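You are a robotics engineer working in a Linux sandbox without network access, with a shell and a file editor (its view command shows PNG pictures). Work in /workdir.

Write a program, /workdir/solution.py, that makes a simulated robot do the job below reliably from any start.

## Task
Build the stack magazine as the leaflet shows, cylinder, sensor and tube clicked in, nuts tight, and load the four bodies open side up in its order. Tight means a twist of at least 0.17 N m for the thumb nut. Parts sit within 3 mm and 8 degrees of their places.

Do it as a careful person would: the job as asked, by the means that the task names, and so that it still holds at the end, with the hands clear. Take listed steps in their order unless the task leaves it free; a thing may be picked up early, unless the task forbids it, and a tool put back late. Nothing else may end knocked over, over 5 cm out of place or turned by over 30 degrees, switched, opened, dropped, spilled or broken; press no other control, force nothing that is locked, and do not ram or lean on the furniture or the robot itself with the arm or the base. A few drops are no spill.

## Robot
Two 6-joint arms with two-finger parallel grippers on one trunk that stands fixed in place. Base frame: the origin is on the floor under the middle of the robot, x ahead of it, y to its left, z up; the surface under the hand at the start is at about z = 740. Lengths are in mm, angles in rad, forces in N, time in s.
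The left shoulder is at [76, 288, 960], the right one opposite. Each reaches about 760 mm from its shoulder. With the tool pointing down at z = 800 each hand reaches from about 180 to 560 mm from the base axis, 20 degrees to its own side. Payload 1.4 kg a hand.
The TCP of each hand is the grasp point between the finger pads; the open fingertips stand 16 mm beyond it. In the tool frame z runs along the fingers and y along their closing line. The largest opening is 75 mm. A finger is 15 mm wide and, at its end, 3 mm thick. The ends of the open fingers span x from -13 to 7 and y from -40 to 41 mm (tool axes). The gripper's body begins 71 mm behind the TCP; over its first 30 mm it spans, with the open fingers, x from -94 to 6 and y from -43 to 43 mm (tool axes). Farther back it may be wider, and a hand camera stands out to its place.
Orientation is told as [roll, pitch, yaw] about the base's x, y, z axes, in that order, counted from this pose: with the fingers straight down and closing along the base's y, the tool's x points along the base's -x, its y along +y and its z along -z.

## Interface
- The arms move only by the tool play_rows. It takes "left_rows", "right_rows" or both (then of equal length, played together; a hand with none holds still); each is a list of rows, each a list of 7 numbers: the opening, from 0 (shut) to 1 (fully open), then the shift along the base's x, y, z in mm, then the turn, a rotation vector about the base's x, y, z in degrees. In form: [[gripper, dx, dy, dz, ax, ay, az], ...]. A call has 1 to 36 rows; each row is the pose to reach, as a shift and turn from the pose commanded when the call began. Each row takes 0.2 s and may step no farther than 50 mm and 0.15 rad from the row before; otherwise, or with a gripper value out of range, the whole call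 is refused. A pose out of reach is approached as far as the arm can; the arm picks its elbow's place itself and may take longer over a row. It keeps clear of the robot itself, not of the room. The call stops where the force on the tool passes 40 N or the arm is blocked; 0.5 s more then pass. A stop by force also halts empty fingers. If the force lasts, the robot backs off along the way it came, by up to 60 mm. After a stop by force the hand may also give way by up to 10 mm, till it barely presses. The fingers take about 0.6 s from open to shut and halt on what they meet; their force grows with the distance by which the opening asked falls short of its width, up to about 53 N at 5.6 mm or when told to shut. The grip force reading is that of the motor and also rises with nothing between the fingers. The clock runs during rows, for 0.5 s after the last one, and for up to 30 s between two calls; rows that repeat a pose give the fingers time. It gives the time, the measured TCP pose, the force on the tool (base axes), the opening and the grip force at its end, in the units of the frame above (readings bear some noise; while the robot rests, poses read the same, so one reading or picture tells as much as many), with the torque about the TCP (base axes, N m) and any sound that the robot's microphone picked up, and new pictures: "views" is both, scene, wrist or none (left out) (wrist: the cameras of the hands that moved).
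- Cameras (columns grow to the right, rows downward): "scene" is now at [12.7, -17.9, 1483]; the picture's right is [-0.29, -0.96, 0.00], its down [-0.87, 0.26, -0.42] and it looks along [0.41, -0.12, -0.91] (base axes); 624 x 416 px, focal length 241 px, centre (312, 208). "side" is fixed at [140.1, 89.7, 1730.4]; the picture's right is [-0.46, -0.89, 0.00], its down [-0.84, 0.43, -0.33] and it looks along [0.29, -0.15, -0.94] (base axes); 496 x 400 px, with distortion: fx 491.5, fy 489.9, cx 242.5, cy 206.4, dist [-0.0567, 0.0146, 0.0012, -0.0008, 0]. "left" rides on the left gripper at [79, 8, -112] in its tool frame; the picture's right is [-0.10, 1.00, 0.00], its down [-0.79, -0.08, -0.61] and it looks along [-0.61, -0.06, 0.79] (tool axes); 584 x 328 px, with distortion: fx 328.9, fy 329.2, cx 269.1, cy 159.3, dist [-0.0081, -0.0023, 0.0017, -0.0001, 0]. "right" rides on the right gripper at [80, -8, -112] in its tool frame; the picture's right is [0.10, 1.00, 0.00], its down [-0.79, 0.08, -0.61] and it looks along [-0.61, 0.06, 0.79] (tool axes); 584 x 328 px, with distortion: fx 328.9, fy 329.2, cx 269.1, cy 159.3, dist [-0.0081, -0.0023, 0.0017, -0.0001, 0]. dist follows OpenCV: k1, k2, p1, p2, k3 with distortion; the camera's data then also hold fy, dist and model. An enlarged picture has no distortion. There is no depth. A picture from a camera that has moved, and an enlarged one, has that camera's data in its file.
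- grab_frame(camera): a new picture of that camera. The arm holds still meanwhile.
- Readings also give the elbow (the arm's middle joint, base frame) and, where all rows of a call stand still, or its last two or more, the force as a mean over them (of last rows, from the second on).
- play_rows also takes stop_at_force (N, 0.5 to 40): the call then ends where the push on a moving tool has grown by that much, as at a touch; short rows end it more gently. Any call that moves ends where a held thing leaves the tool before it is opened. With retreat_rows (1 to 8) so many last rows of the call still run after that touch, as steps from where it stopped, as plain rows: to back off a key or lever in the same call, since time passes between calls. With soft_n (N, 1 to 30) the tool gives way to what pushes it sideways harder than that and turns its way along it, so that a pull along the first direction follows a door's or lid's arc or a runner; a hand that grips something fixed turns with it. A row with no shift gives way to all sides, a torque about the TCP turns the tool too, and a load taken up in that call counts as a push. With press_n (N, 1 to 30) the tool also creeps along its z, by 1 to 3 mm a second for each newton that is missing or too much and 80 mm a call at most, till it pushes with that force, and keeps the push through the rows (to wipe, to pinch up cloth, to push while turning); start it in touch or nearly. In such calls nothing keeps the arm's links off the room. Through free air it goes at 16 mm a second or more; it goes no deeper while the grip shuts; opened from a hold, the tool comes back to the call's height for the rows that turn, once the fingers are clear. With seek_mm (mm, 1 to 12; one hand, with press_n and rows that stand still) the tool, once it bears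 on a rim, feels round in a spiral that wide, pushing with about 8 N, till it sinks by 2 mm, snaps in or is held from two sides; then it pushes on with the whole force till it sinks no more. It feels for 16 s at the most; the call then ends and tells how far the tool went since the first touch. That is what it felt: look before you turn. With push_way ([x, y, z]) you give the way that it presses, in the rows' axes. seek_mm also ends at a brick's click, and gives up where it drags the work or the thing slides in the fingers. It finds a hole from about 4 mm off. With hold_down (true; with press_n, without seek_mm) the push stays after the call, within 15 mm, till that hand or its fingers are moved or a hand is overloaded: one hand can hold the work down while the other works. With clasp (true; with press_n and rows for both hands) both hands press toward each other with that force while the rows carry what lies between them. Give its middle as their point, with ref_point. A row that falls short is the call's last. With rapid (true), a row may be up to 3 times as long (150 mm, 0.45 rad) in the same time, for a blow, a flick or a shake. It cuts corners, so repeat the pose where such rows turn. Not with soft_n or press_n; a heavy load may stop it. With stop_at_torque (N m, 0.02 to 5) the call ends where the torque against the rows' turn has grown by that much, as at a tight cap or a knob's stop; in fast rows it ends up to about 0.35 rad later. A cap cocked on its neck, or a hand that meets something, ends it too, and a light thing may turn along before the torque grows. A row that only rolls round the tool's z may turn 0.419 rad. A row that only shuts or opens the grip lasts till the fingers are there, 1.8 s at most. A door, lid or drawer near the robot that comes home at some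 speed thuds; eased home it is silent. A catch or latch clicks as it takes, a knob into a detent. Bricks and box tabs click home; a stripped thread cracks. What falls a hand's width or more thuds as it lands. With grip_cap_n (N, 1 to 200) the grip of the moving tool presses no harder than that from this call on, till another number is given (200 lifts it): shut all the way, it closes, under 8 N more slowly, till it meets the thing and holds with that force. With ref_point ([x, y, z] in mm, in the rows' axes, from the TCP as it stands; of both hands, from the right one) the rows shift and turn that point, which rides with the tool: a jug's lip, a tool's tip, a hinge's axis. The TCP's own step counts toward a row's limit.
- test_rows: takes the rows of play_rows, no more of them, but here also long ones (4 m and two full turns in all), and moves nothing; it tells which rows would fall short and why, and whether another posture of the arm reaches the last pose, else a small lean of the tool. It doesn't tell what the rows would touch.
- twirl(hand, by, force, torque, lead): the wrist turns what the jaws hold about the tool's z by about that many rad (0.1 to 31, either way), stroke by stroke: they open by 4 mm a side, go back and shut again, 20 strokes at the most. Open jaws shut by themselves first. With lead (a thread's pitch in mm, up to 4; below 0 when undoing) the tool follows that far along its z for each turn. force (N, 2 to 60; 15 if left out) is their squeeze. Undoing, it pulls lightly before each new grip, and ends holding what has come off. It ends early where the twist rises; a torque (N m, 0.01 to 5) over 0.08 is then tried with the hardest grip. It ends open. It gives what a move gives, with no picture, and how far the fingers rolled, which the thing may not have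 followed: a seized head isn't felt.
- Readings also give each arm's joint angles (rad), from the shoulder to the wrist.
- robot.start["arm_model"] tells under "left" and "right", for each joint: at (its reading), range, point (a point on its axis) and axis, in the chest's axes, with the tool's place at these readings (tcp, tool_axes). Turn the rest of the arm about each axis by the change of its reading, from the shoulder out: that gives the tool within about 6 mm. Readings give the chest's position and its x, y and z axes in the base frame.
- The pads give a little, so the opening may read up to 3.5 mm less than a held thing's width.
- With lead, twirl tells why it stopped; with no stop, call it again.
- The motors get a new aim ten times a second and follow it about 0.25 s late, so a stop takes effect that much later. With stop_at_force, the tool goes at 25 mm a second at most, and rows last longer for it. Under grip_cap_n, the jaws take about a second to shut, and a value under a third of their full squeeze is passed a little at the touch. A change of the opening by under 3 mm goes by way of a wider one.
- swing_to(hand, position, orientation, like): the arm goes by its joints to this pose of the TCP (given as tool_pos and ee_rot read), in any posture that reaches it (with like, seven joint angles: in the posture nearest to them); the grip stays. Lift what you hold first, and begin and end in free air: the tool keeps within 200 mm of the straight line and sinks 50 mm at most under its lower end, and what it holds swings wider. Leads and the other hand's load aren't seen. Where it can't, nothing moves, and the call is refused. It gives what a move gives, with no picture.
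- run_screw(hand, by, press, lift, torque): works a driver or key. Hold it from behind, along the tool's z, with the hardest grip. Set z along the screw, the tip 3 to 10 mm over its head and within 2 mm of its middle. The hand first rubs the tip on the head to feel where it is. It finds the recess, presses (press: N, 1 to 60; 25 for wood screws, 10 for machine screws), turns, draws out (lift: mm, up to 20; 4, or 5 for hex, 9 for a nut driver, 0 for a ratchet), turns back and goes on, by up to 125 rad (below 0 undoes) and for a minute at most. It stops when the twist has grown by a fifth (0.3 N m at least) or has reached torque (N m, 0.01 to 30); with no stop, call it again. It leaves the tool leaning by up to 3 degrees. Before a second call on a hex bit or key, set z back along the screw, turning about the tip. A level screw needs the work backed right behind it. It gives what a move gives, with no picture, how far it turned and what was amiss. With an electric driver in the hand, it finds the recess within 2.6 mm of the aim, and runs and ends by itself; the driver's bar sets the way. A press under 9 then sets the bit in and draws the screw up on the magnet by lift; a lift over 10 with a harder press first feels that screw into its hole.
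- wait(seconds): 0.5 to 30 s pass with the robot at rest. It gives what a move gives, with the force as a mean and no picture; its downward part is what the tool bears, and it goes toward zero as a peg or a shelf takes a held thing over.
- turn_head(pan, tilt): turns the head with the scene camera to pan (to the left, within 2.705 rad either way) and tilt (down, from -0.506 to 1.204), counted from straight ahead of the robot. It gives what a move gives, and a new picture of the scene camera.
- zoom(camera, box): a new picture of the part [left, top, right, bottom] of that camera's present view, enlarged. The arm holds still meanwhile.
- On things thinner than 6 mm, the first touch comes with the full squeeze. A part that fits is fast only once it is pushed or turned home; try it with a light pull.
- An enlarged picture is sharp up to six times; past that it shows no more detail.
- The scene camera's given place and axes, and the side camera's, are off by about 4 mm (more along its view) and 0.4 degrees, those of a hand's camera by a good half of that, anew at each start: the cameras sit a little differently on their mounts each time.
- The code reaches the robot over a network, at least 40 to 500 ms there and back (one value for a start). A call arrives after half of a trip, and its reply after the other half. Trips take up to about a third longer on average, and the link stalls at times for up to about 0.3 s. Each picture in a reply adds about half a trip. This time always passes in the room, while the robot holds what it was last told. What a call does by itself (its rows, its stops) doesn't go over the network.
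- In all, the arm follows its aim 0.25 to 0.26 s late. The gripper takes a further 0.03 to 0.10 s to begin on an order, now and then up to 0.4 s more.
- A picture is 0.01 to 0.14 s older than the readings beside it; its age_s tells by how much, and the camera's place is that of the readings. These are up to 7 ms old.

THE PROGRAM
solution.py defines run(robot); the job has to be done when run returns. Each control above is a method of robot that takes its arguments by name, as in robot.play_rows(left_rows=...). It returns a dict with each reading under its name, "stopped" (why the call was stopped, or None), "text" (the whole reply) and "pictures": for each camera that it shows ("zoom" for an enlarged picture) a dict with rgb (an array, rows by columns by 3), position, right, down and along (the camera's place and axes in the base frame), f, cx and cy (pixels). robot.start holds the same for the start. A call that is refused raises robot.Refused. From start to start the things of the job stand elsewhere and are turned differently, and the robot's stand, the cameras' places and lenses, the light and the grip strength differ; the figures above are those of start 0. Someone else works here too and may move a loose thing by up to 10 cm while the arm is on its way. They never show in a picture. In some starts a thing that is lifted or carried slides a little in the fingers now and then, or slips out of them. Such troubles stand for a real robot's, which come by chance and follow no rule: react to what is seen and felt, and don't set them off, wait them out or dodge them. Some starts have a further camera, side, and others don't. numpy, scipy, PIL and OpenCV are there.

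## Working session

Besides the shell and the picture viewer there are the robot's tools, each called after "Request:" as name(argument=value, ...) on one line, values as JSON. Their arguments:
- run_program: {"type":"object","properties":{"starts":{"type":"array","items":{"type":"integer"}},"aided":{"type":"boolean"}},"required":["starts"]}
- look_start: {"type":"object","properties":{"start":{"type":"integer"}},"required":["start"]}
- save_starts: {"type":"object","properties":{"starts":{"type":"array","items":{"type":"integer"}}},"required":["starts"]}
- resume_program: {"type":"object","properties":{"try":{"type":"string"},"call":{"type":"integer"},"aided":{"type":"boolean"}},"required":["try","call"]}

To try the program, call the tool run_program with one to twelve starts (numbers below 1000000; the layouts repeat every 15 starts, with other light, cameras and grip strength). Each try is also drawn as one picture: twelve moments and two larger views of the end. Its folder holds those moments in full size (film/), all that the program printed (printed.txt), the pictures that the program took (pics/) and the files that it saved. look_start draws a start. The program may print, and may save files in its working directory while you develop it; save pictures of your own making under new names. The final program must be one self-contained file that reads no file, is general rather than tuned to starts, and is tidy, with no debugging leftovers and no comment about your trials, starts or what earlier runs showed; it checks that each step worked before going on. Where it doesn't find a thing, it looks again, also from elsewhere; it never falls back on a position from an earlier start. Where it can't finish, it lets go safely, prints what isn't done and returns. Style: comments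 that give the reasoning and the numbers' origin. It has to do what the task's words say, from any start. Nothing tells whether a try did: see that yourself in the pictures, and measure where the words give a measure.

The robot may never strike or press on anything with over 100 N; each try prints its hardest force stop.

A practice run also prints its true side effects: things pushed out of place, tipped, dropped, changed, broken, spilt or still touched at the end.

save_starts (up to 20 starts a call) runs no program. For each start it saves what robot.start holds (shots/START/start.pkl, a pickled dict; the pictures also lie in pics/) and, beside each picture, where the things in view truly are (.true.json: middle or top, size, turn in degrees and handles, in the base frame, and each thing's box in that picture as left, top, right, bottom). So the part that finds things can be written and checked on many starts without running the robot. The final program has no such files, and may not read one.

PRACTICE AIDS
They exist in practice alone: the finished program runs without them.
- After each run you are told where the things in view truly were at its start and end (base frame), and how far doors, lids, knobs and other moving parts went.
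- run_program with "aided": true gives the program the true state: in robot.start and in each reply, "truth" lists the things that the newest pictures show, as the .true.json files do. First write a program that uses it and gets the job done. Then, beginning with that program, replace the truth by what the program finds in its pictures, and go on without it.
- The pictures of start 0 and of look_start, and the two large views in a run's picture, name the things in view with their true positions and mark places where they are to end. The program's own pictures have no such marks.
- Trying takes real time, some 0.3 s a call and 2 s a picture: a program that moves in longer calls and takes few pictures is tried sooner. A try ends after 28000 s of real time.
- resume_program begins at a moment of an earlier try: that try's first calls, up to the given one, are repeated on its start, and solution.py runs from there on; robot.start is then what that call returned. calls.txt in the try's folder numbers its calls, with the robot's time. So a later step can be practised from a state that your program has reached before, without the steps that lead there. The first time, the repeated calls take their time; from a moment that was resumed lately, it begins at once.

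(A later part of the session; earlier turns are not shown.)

```bash
cd /workdir; ls; ls runs 2>/dev/null | tail -20; wc -l src/*.py
```

```text
__pycache__
dev
old
pics
runs
shots
solution.py
src
start0
tools
045_start73
045_start74
045_start75
045_start76
045_start77
045_start78
045_start79
045_start80
045_start81
046_start70
047_start70
048_start70
049_start70
050_start70
051_start11
051_start12
051_start13
051_start7
051_start8
051_start9
   120 src/10_geometry.py
   172 src/20_shapes.py
   197 src/30_parts.py
   221 src/40_vision.py
   126 src/50_arm.py
   130 src/60_world.py
   376 src/70_robot.py
    48 src/75_cell.py
   284 src/80_plan.py
   157 src/85_hands.py
   210 src/87_fit.py
   160 src/88_stack.py
   295 src/90_survey.py
   150 src/95_job.py
  2646 total
# NOTES (persistent)
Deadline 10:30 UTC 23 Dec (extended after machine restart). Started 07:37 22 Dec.
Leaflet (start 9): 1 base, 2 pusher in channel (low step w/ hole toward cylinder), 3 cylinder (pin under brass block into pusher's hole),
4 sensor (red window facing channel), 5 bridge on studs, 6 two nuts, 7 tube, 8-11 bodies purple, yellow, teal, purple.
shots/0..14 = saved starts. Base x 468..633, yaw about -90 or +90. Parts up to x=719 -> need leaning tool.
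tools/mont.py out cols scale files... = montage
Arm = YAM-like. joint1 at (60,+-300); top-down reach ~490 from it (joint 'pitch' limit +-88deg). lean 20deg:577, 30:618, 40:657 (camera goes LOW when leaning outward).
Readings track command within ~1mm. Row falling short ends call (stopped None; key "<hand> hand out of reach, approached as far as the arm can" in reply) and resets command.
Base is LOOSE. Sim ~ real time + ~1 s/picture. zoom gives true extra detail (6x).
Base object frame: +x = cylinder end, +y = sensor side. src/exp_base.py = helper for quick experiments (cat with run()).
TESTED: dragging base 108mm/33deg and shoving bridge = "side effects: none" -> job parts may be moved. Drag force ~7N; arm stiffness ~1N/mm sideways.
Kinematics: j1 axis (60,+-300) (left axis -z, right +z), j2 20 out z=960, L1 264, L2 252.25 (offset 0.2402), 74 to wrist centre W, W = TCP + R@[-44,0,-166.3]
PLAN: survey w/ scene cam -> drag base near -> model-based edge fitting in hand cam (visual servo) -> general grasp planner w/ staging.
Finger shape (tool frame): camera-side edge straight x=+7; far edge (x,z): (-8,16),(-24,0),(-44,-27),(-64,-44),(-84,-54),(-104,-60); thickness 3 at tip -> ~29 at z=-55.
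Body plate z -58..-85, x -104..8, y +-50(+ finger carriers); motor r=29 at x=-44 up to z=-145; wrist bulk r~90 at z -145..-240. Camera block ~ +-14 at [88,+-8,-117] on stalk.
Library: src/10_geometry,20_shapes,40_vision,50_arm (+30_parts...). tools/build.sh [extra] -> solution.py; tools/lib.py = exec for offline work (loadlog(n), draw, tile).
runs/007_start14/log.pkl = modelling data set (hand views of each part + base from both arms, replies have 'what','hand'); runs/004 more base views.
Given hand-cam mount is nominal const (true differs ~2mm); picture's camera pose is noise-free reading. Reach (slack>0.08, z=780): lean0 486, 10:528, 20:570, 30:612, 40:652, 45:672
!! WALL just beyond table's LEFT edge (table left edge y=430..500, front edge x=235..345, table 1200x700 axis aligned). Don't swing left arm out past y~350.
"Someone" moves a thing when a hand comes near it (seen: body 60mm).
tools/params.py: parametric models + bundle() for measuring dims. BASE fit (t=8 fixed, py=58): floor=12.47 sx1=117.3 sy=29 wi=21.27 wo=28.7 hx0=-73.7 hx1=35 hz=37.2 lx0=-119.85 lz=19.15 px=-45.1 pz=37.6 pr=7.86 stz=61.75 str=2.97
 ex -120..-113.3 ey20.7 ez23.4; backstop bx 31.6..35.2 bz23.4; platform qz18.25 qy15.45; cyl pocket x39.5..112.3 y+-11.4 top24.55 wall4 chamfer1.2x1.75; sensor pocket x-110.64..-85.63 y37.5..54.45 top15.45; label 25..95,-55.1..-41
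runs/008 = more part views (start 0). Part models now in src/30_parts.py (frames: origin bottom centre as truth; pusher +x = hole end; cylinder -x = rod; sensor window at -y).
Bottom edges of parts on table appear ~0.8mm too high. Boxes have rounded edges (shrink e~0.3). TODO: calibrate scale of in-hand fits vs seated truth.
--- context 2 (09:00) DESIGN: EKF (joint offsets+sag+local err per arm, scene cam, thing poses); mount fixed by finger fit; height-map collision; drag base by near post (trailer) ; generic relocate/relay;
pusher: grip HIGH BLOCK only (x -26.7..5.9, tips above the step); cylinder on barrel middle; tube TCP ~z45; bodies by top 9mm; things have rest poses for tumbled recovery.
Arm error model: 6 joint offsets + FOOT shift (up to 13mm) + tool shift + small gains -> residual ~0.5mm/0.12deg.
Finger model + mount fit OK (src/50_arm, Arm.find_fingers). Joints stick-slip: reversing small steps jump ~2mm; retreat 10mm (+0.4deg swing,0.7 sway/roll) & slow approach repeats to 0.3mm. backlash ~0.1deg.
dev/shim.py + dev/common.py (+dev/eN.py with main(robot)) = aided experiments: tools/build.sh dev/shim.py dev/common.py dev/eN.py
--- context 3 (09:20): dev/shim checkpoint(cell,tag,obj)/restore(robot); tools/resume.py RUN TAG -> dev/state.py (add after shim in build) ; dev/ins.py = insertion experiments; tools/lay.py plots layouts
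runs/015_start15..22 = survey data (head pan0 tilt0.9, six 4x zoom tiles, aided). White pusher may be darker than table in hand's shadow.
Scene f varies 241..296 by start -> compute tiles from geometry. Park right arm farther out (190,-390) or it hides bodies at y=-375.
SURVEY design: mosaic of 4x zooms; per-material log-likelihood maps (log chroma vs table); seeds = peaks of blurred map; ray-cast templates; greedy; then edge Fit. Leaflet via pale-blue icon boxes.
tools/simplan.py out.png starts... = offline planner check (tools/front.json = table edges). Table front: take FIRST edge going from table toward robot (stand edge is stronger).
```

```bash
cd /workdir; cat src/70_robot.py src/75_cell.py
```

```text
# ---------------------------------------------------------------------------
# The robot: cameras that measure, and arms that go where the belief says they truly are.
# ---------------------------------------------------------------------------

class Camera:
    """A camera whose true place differs from its reading by unknowns of the belief."""

    def __init__(self, cell, name):
        self.cell, self.name, self.belief = cell, name, cell.belief
        self.view = View(cell.robot.start["pictures"][name])  # the newest whole picture

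    def frame(self):
        self.view = View(self.cell.robot.grab_frame(camera=self.name)["pictures"][self.name])
        return self.view

    def close_up(self, points, margin):
        """An enlarged picture of these points in the camera's frame, and margin mm round them."""
        pixels = self.view.project(points) + 0.5
        size = self.view.size
        span = np.ptp(pixels, axis=0) + 2 * margin * self.view.f / points[:, 2].mean()
        span = size * np.clip((span / size).max(), 1 / 6, 1)  # past six times there is no more detail
        corner = np.clip((pixels.min(0) + pixels.max(0) - span) / 2, 0, size - span)
        box = [float(v) for v in (*corner, *(corner + span))]
        return View(self.cell.robot.zoom(camera=self.name, box=box)["pictures"]["zoom"])

    def fit(self, view, thing, loose=spread(0.15, 0.1 * DEG), doubt=None):
        """Fits a thing where the belief expects it; loose is how far it may be off besides.
        It is sought within doubt mm, or as far off and as much turned as the belief allows."""
        eye, eye_slopes = self.eye(view)
        guess, back = inv(eye) @ thing.place, inv(thing.place)
        slopes = adjoint(back) @ (thing.slopes() - eye_slopes)
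        cov = slopes @ self.belief.cov @ slopes.T + loose
        joined = [seat.part for seat in self.cell.seats if seat.done and seat.part.host is thing]
        others = [(shape, back @ place) for shape, place in self.cell.items([thing, *joined], (eye[:3, 3], thing))]
        fit = Fit(view, thing.shape, guess, cov, lambda place: [(shape, place @ p) for shape, p in others] + self.own_items(),
                  [(part.shape, part.seat) for part in joined])
        fit.slopes, fit.expected, fit.thing = slopes, cov, thing
        up, step = back[:3, 2], 6 / thing.kind.radius  # a step turns the thing's ends by 6 mm
        steps = 0 if doubt else min(round(2.5 * np.sqrt(up @ cov[3:, 3:] @ up) / step), 9)
        doubt = doubt or 3 * np.sqrt(np.linalg.eigvalsh(cov[:3, :3]).max()) + 2
        fit.search(doubt * view.f[0] / max(guess[2, 3], 60), np.outer(np.arange(-steps, steps + 1) * step, up))
        return fit.refine([width for width in (4, 2.5, 1.5, 0.8, 0.4) if width < max(2, doubt / 3)])

    def believe(self, fit):
        def miss():
            return pose_step(inv(fit.thing.place) @ self.eye(fit.view)[0] @ fit.place)

        self.belief.absorb(fit.slopes, fit.expected, fit.cov, miss)


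class Head(Camera):
    def __init__(self, cell):
        super().__init__(cell, "scene")
        self.block = self.belief.add((4, 4, 7, 0.4 * DEG, 0.4 * DEG, 0.4 * DEG))  # as the task tells

    def eye(self, view):
        """The camera's true pose, and how it moves in the room with each unknown."""
        eye = view.pose @ step_pose(self.belief.mean[self.block])
        slopes = np.zeros((6, len(self.belief.mean)))
        slopes[:, self.block] = adjoint(eye)
        return eye, slopes

    def own_items(self):
        return []

    def mosaic(self, pan):
        """The table and the leaflet in one large picture, put together from nine enlarged ones."""
        robot = self.cell.robot
        self.view = View(robot.turn_head(pan=pan, tilt=0.9)["pictures"]["scene"])
        self.belief.fade(self.block, 1, [1.5] * 3 + [0.15 * DEG] * 3)  # the neck doesn't repeat exactly
        tile = self.view.size / 4
        nearest = self.view.project(apply(inv(self.view.pose), (200, 0, TABLE_Z)))
        corner = np.clip(np.rint(nearest - tile * (1.5, 3)), 0, tile)
        tiles = [[robot.zoom(camera="scene", box=(np.tile(corner + tile * (i, j), 2) + (0, 0, *tile)).tolist())
                  ["pictures"]["zoom"] for i in range(3)] for j in range(3)]
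        return View({**tiles[0][0], "rgb": np.vstack([np.hstack([t["rgb"] for t in row]) for row in tiles])})


class Arm(Camera):
    """An arm with its hand and camera.

    Its readings miss the truth by up to 6 degrees. A zero error and a slight gain error in each
    joint and a shift of its foot explain that but for a rest of about 0.8 mm and 0.15 degrees,
    which is new after each move (backlash, mostly) and four times as large while it presses.
    The sizes of all these errors were fitted to pictures of things whose places were known.
    """

    MIDDLE = np.array([0, 0.6, 1.4, 1.0, 0, 0])  # a usual posture, from which the gain errors count
    ZEROS, GAINS = np.array([1, 1.2, 1.2, 2.5, 2, 3.3]) * DEG, np.array([-5, 0, -9, -10, 5, 0]) / 1000
    REST = np.array([0.8, 0.8, 0.6, 0.15 * DEG, 0.15 * DEG, 0.15 * DEG])

    def __init__(self, cell, hand):
        super().__init__(cell, hand)
        self.zeros, self.gains, self.foot, self.rest = map(
            self.belief.add, (self.ZEROS, [0.008] * 6, [25.0] * 3, self.REST))
        self.belief.mean[self.gains] = self.GAINS
        self.take(cell.robot.start)
        # In the first posture the errors nearly cancel at the fingertips.
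        slopes = adjoint(pose(-self.reading[:3, 3])) @ self.slopes(self.reading)
        self.belief.observe(slopes[:3], (self.reading - self.tool)[:3, 3], (5, 5, 3))
        start, model = cell.robot.start, cell.robot.start["arm_model"][hand]
        tool = (pose(start["chest position"], np.transpose(start["chest axes"]))
                @ pose(model["tcp"], np.transpose(model["tool_axes"])))
        self.given_mount = self.mount = step_pose(pose_step(inv(tool) @ self.view.pose))
        self.opening = FULL_OPENING  # as ordered
        self.held = None  # the thing in the fingers
        self.taken = self.grip = None  # its pose in the tool's frame: as taken, and as last seen
        self.clicked = self.calibrated = False
        self.errand, self.mishaps = PARKS[hand], []  # where it last went, and where that ended in trouble

    def take(self, reply):
        self.reply = reply
        axes = Rotation.from_euler("xyz", reply[self.name + "_ee_rot"]).as_matrix() @ DOWN
        self.reading = pose(reply[self.name + "_tool_pos"], axes)
        self.width = reply[self.name + "_gripper_width"]

    def true(self, reading):
        angles, points, axes = posture(self.name, reading)
        mean = self.belief.mean
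        tool = bend(reading, points, axes, mean[self.zeros] + mean[self.gains] * (angles - self.MIDDLE))
        return shifted(tool, mean[self.foot]) @ step_pose(mean[self.rest])

    def reading_for(self, tool):
        reading = tool
        for _ in range(4):
            reading = reading @ inv(self.true(reading)) @ tool
        return reading

    @property
    def tool(self):
        return self.true(self.reading)

    def slopes(self, reading):
        """How the hand moves in the room with each of the belief's unknowns."""
        tool = self.true(reading)
        angles = posture(self.name, reading)[0]
        _, points, axes = posture(self.name, shifted(tool, -self.belief.mean[self.foot]))
        slopes = np.zeros((6, len(self.belief.mean)))
        slopes[:, self.zeros] = np.c_[np.cross(points + self.belief.mean[self.foot], axes), axes].T
        slopes[:, self.gains] = slopes[:, self.zeros] * (angles - self.MIDDLE)
        slopes[:3, self.foot] = np.eye(3)
        slopes[:, self.rest] = adjoint(tool)
        return slopes

    def eye(self, view):
        reading = view.pose @ inv(self.given_mount)
        return self.true(reading) @ self.mount, self.slopes(reading)

    def own_items(self, held=True):
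        items = [(cached_hand(round(self.width)), inv(self.mount))]
        if held and self.held:
            items.append((self.held.shape, inv(self.mount) @ self.grip))
        return items

    def find_fingers(self):
        """Measures where the camera sits on the hand, by the outline of the open fingers."""
        cov = adjoint(self.given_mount) @ spread((2, 2, 3), 0.25 * DEG) @ adjoint(self.given_mount).T
        fit = Fit(self.view, hand_shape(FULL_OPENING), inv(self.given_mount), cov)
        fit.search(20).refine([2, 1, 0.6, 0.4])
        if fit.support > 0.65:
            self.mount = inv(fit.place)
        return fit.support > 0.65

    def look_at_held(self, view, slide):
        """Measures how the held thing lies in the fingers, with the base behind it. The pads centre
        it and square it; since then it may have slid by slide mm, mostly downward."""
        cov = spread(np.multiply((1, 0.3, 1), 1 + slide / 4), np.multiply((0.5, 1.5, 0.5), (1 + slide) * DEG))
        cov[:3, :3] += slide ** 2 * np.outer(self.tool[2, :3], self.tool[2, :3])
        cov = adjoint(inv(self.taken)) @ cov @ adjoint(inv(self.taken)).T
        base = inv(self.eye(view)[0]) @ self.cell.base.place
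        behind = [(shape, base @ place) for shape, place in self.cell.parts_of(self.cell.base)]
        fit = Fit(view, self.held.shape, inv(self.mount) @ self.taken, cov, lambda _: self.own_items(False) + behind)
        return fit.search((4 + 2 * slide) * view.f[0] / 140).refine([1.5, 0.8, 0.4, 0.25])

    def joints(self, tools):
        """The joints' readings at these true poses, but for the small errors."""
        mean = self.belief.mean
        return posture(self.name, pose(-mean[self.foot]) @ tools)[0] - mean[self.zeros]

    def slack(self, tools):
        """How far (rad) the tightest joint is from its end; below zero the pose is out of reach.
        Each 2 mm that are left of the arm's length, or beside the robot's own body, count as 0.01 rad."""
        angles = self.joints(tools)
        room = np.minimum(angles - JOINT_LOW, JOINT_HIGH - angles).min(-1)
        bent = angles[..., 2] - FOREARM_BEND + min(self.belief.mean[self.zeros[2]], 0)
        length = UPPER_ARM * FOREARM / (UPPER_ARM + FOREARM) * bent * np.abs(bent) / 2
        return np.minimum(room, np.minimum(0.025 + length / 200, 0.05 + trunk_room(self.name, tools) / 200))

    def dislike(self, tools):
        """A cost for poses like those at which something went wrong, so that a new try differs."""
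        cost = np.zeros(np.shape(tools)[:-2])
        for mishap in self.mishaps:
            far = ((tools - mishap)[..., :2, 3] ** 2).sum(-1) / 50 ** 2
            turned = ((tools - mishap)[..., :3, :3] ** 2).sum((-1, -2)) / 0.5 ** 2
            cost += np.exp(-far - turned)
        return cost

    def call(self, control, **arguments):
        reply = getattr(self.cell.robot, control)(**arguments)
        for arm in self.cell.arms:
            arm.take(reply)
        self.belief.fade(self.rest, 0, self.REST)
        self.clicked |= "snap" in reply.get("heard", "")
        if self.name in reply.get("pictures", {}):
            self.view = View(reply["pictures"][self.name])
            self.reading = self.view.pose @ inv(self.given_mount)  # steadier than the tool's own reading
        return reply

    def play(self, steps, **options):
        """Plays rows, each a shift and a rotation vector."""
        rows = [[float(v) for v in (self.opening / FULL_OPENING, *step[:3], *step[3:] / DEG)] for step in steps]
        reply = self.call("play_rows", **{self.name + "_rows": rows}, **options)
        if self.held and self.width < 4:
            thing, self.held = self.held, None
            raise Trouble(f"the {thing.name} has slipped out of the fingers")
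        return reply

    def play_poses(self, readings, origin, **options):
        """Goes from the reading origin through the others. An arm that counts as blocked right at
        its goal only sticks in its joints."""
        stopped = self.play([row_to(origin, reading) for reading in readings], **options)["stopped"]
        if (stopped and "blocked" not in stopped) or norm((self.reading - readings[-1])[:3, 3]) > 20:
            raise Trouble(f"the {self.name} arm was held up ({stopped or 'short of its goal'})")

    def follow(self, path, pace=30.0, look=False, **options):
        """Moves along true poses at up to pace mm a row, easing in and out."""
        path = [self.reading] + [self.reading_for(tool) for tool in path]
        steps = [pose_step(inv(a) @ b) for a, b in zip(path, path[1:])]
        # Rows may turn by 0.15 rad, so 0.1 rad counts as much as 30 mm.
        marks = np.cumsum([0] + [max(norm(s[:3]), 300 * norm(s[3:]), 1e-3) for s in steps])
        count = int(np.ceil(marks[-1] / pace)) + 2 * (marks[-1] > 10)
        speeds = np.minimum(np.minimum(np.arange(count) + 1, count - np.arange(count)), 3)
        poses = []
        for mark in np.cumsum(speeds) / speeds.sum() * marks[-1]:
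            k = min(np.searchsorted(marks, mark), len(steps))
            poses.append(between(path[k - 1], path[k], (mark - marks[k - 1]) / (marks[k] - marks[k - 1])))
        origin, most = path[0], min(int(840 / pace), 35)  # rows in one call, for under half a turn
        while poses:
            batch, poses = poses[:most], poses[most:]
            if poses or not look:
                self.play_poses(batch, origin, **options)
            else:  # one more row lets it come to rest for the picture
                self.play_poses(batch + batch[-1:], origin, views="wrist", **options)
            origin = batch[-1]

    def settle(self, tool):
        """Comes down on a pose from 9 mm above it, and takes a picture.

        A joint sticks till its aim is about 2 mm off at the tool. A shrinking circle leaves every
        joint in the middle of that band, so the arm ends within about 0.4 mm of its usual miss.
        """
        shift, turn = gap(self.tool, tool)
        if shift > 25 or turn > 0.1:
            self.follow([shifted(tool, 9 * EZ)], pace=12)
        heights = np.r_[5, np.linspace(9, 7, 8), 5.5, 4, 2.5, 1.3, 0.4, 0]
        radii = np.r_[1.5, np.linspace(3, 0, 8), np.zeros(6)]
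        way = radii[:, None] * np.resize(spokes(EZ, 5), (len(radii), 3)) + np.outer(heights, EZ)
        self.play_poses([self.reading_for(shifted(tool, step)) for step in way], self.reading, views="wrist")

    def press(self, force, seconds, **options):
        """Pushes straight down. The push stays till the arm is moved or eased."""
        way = unit((self.reading_for(shifted(self.tool, -5 * EZ)) - self.reading)[:3, 3])
        self.play(np.zeros((round(seconds / 0.2), 6)), press_n=force, push_way=way.tolist(), **options)
        self.belief.fade(self.rest, 0, 4 * self.REST)

    def ease(self):
        """Takes a push off again; the soft arm's aim lies a millimetre deeper for each newton of it."""
        self.press(1, 1.2)

    def open(self, opening, **options):
        self.opening = min(opening, FULL_OPENING)
        return self.play(np.zeros((2, 6)), **options)

    def drop(self):
        """Lets the held thing fall. From a standstill and at full speed, both pads leave it at once."""
        self.held, self.opening = None, FULL_OPENING
        self.call("play_rows", **{self.name + "_rows": [[opening] + [0.0] * 6 for opening in [0.0] * 5 + [1.0] * 2]})

    def raised(self, tool, height, least=0.04):
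        """The pose that much higher, drawn back toward the shoulder if the reach is too short."""
        tool = shifted(tool, height * EZ)
        back = unit((SHOULDERS[self.name] - tool[:3, 3]) * [1, 1, 0])
        options = [shifted(tool, back * k) for k in range(0, 200, 5)]
        slack = self.slack(options)
        return options[np.argmax(slack >= min(least, slack.max()))]

    def vantage(self, point, roll, height):
        """A pose above a point, or as near to that as the arm gets, with the hand rolled so far."""
        out = unit((point - SHOULDERS[self.name]) * [1, 1, 0])
        axes = rot(np.arctan2(out[1], out[0]) * EZ) @ rot(-15 * DEG * EY) @ rot(roll * EZ) @ DOWN
        return self.raised(pose(point - 10 * out, axes), height, 0.15)

    def climb(self, tool, relief, points):
        """Poses that lead up from this one till these points of the hand are well clear of everything."""
        poses = [tool]
        while relief.clearance(poses[-1], ((), (), points)) < 6 and len(poses) < 50:
            poses.append(self.raised(tool, 6 * len(poses)))
        return poses

    def way_across(self, start, end, relief, points):
        """Poses from start to end with all joints turning evenly, so that each of them is in reach.
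        They are well clear of the things, and no nearer to the robot or the wall than need be."""
        zeros, foot = self.belief.mean[self.zeros], self.belief.mean[self.foot]
        ends = self.joints(np.array([start, end]))
        low, high = np.minimum(ends, JOINT_LOW + 0.06), np.maximum(ends, JOINT_HIGH - 0.06)
        best, spare = None, -12  # that much of the margin may be given up
        for detour in detours():
            stops = ends[0], *np.clip(ends + detour, low, high), ends[1]
            angles = np.vstack([np.linspace(a, b, int(np.abs(b - a).max() / 0.04) + 2) for a, b in zip(stops, stops[1:])])
            tools = pose(foot) @ tool_at(self.name, angles + zeros)
            room = np.minimum(trunk_room(self.name, tool_at(self.name, angles)),
                              self.cell.wall - 20 - apply(tools, points)[..., 1].max(-1))
            room = room.min() - min(0, room[0], room[-1])
            if room > spare and relief.clearance(tools, ((), (), points)).min() > 3:
                best, spare = tools, room
                if spare > -3:
                    break
        if best is None:
            raise Trouble(f"the {self.name} arm finds no free way")
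        return best

    def travel(self, goal, headroom=0, **options):
        """Goes up, across and down to goal, clear of all that is known and of whatever else may
        stand headroom mm high. The other arm makes room first."""
        for other in self.cell.arms:
            if other is not self and goal is not PARKS[self.name]:
                other.park()
        self.errand = goal
        relief = Relief(self.cell.items() + self.cell.easel, headroom)
        points = np.vstack(cached_points(round(max(self.opening, self.width))))
        if self.held:
            points = np.r_[points, apply(self.grip, self.held.shape.corners)]
        up, down = self.climb(self.tool, relief, points), self.climb(goal, relief, points)
        across = self.way_across(up[-1], down[-1], relief, points)
        # The errors also change a little with the posture, in ways that the belief doesn't model.
        change = np.sqrt(norm(self.joints(goal) - self.joints(self.tool)))
        self.belief.fade(np.r_[self.zeros, self.foot], 1, np.multiply([0.12 * DEG] * 6 + [1] * 3, change))
        self.follow([*up[1:], *across, *down[::-1]], **options)

    def park(self):
        """Goes home, over the highest that a stray part could stand: the tube on the bridge."""
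        if gap(self.tool, PARKS[self.name])[0] > 50:
            self.travel(PARKS[self.name], headroom=135)

    def viewpoint(self, eyes, target):
        """The handiest pose that puts the camera at one of these eyes (the first are the best) with
        the target above the fingers in its picture, and what that costs."""
        angles = itertools.product(range(0, 360, 15), range(-20, 41, 10), range(-30, 31, 15))
        axes = Rotation.from_euler("ZYX", list(angles), degrees=True).as_matrix() @ DOWN
        tools = np.tile(np.eye(4), (len(eyes), len(axes), 1, 1))
        tools[..., :3, :3], tools[..., :3, 3] = axes, eyes[:, None] - axes @ self.mount[:3, 3]
        points = np.einsum("ei,aij->eaj", target - eyes, axes @ self.mount[:3, :3])
        share = self.view.project(points) / self.view.size
        good = (np.abs(share - (0.47, 0.24)) < (0.3, 0.1)).all(-1) & (self.slack(tools) > 0.1)
        if good.any():
            good[good] = self.cell.relief().clearance(tools[good], ((), (), np.vstack(cached_points(FULL_OPENING)))) > 0
        costs = np.linalg.norm(tools - self.tool, axis=-2) @ (1, 0, 1, 0.01) + np.linspace(0, 1, len(eyes))[:, None]
        costs += 3 * self.dislike(tools)
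        best = np.unravel_index(np.where(good, costs, np.inf).argmin(), good.shape)
        return tools[best], costs[best] if good.any() else np.inf


def row_to(origin, goal):
    return np.r_[goal[:3, 3] - origin[:3, 3], rotvec(goal @ inv(origin))]


@functools.lru_cache(None)
def cached_hand(opening):
    return hand_shape(opening)


@functools.lru_cache(None)
def cached_points(opening):
    return hand_points(opening)


class Cell:
    """The robot and all that it knows of its table."""

    def __init__(self, robot):
        self.robot, self.belief = robot, Belief()
        self.head = Head(self)
        self.arms = [Arm(self, hand) for hand in HANDS]
        self.things, self.seats = [], []
        self.base = self.table_front = None
        self.wall = 420.0  # the y of the wall on the left; till it is seen, just beyond the arm
        self.easel = []  # the shape and pose of the leaflet's stand, once it is found
        self.jammed = False  # the first body hangs in the bridge

    @property
    def fixtures(self):
        wall = Shape(1000)
        wall.box((0, 1100), (self.wall - 5, 800), (0, 900), "white")
        return self.easel + [(wall, pose(TABLE_Z * EZ))]

    @property
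    def stack(self):
        """The bodies that have been dropped into the tube."""
        return [seat.part for seat in self.seats if seat.part and seat.name.endswith("body")]

    def loose(self, name=None):
        """The parts (of that name) that are still to be fitted."""
        return [t for t in self.things if t is not self.base and not (t.host or t.lost) and name in (None, t.name)]

    def parts_of(self, thing):
        """The shapes of a thing and of all that is fitted to it, with their poses in its frame."""
        return [(thing.shape, pose())] + [(t.shape, t.seat) for t in self.things if t.host is thing]

    def items(self, without=(), near=None):
        """Shapes and poses of the things that aren't held; with near = (eye, thing), only of
        those that may hide that thing or show right behind it."""
        held = [arm.held for arm in self.arms]
        things = [t for t in self.things if t not in without and t not in held and not (t.host or t).lost]
        if near:
            eye, target = near[0], near[1].place[:3, 3]
            line = target + np.outer(np.linspace(-0.1, 0.2, 7), eye - target)
            things = [t for t in things if np.linalg.norm((line - t.place[:3, 3])[:, :2], axis=1).min()
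                      < t.kind.radius + near[1].kind.radius + 10]
        return [(t.shape, t.place) for t in things]

    def relief(self, without=None):
        return Relief(self.items([without]) + self.fixtures)
```

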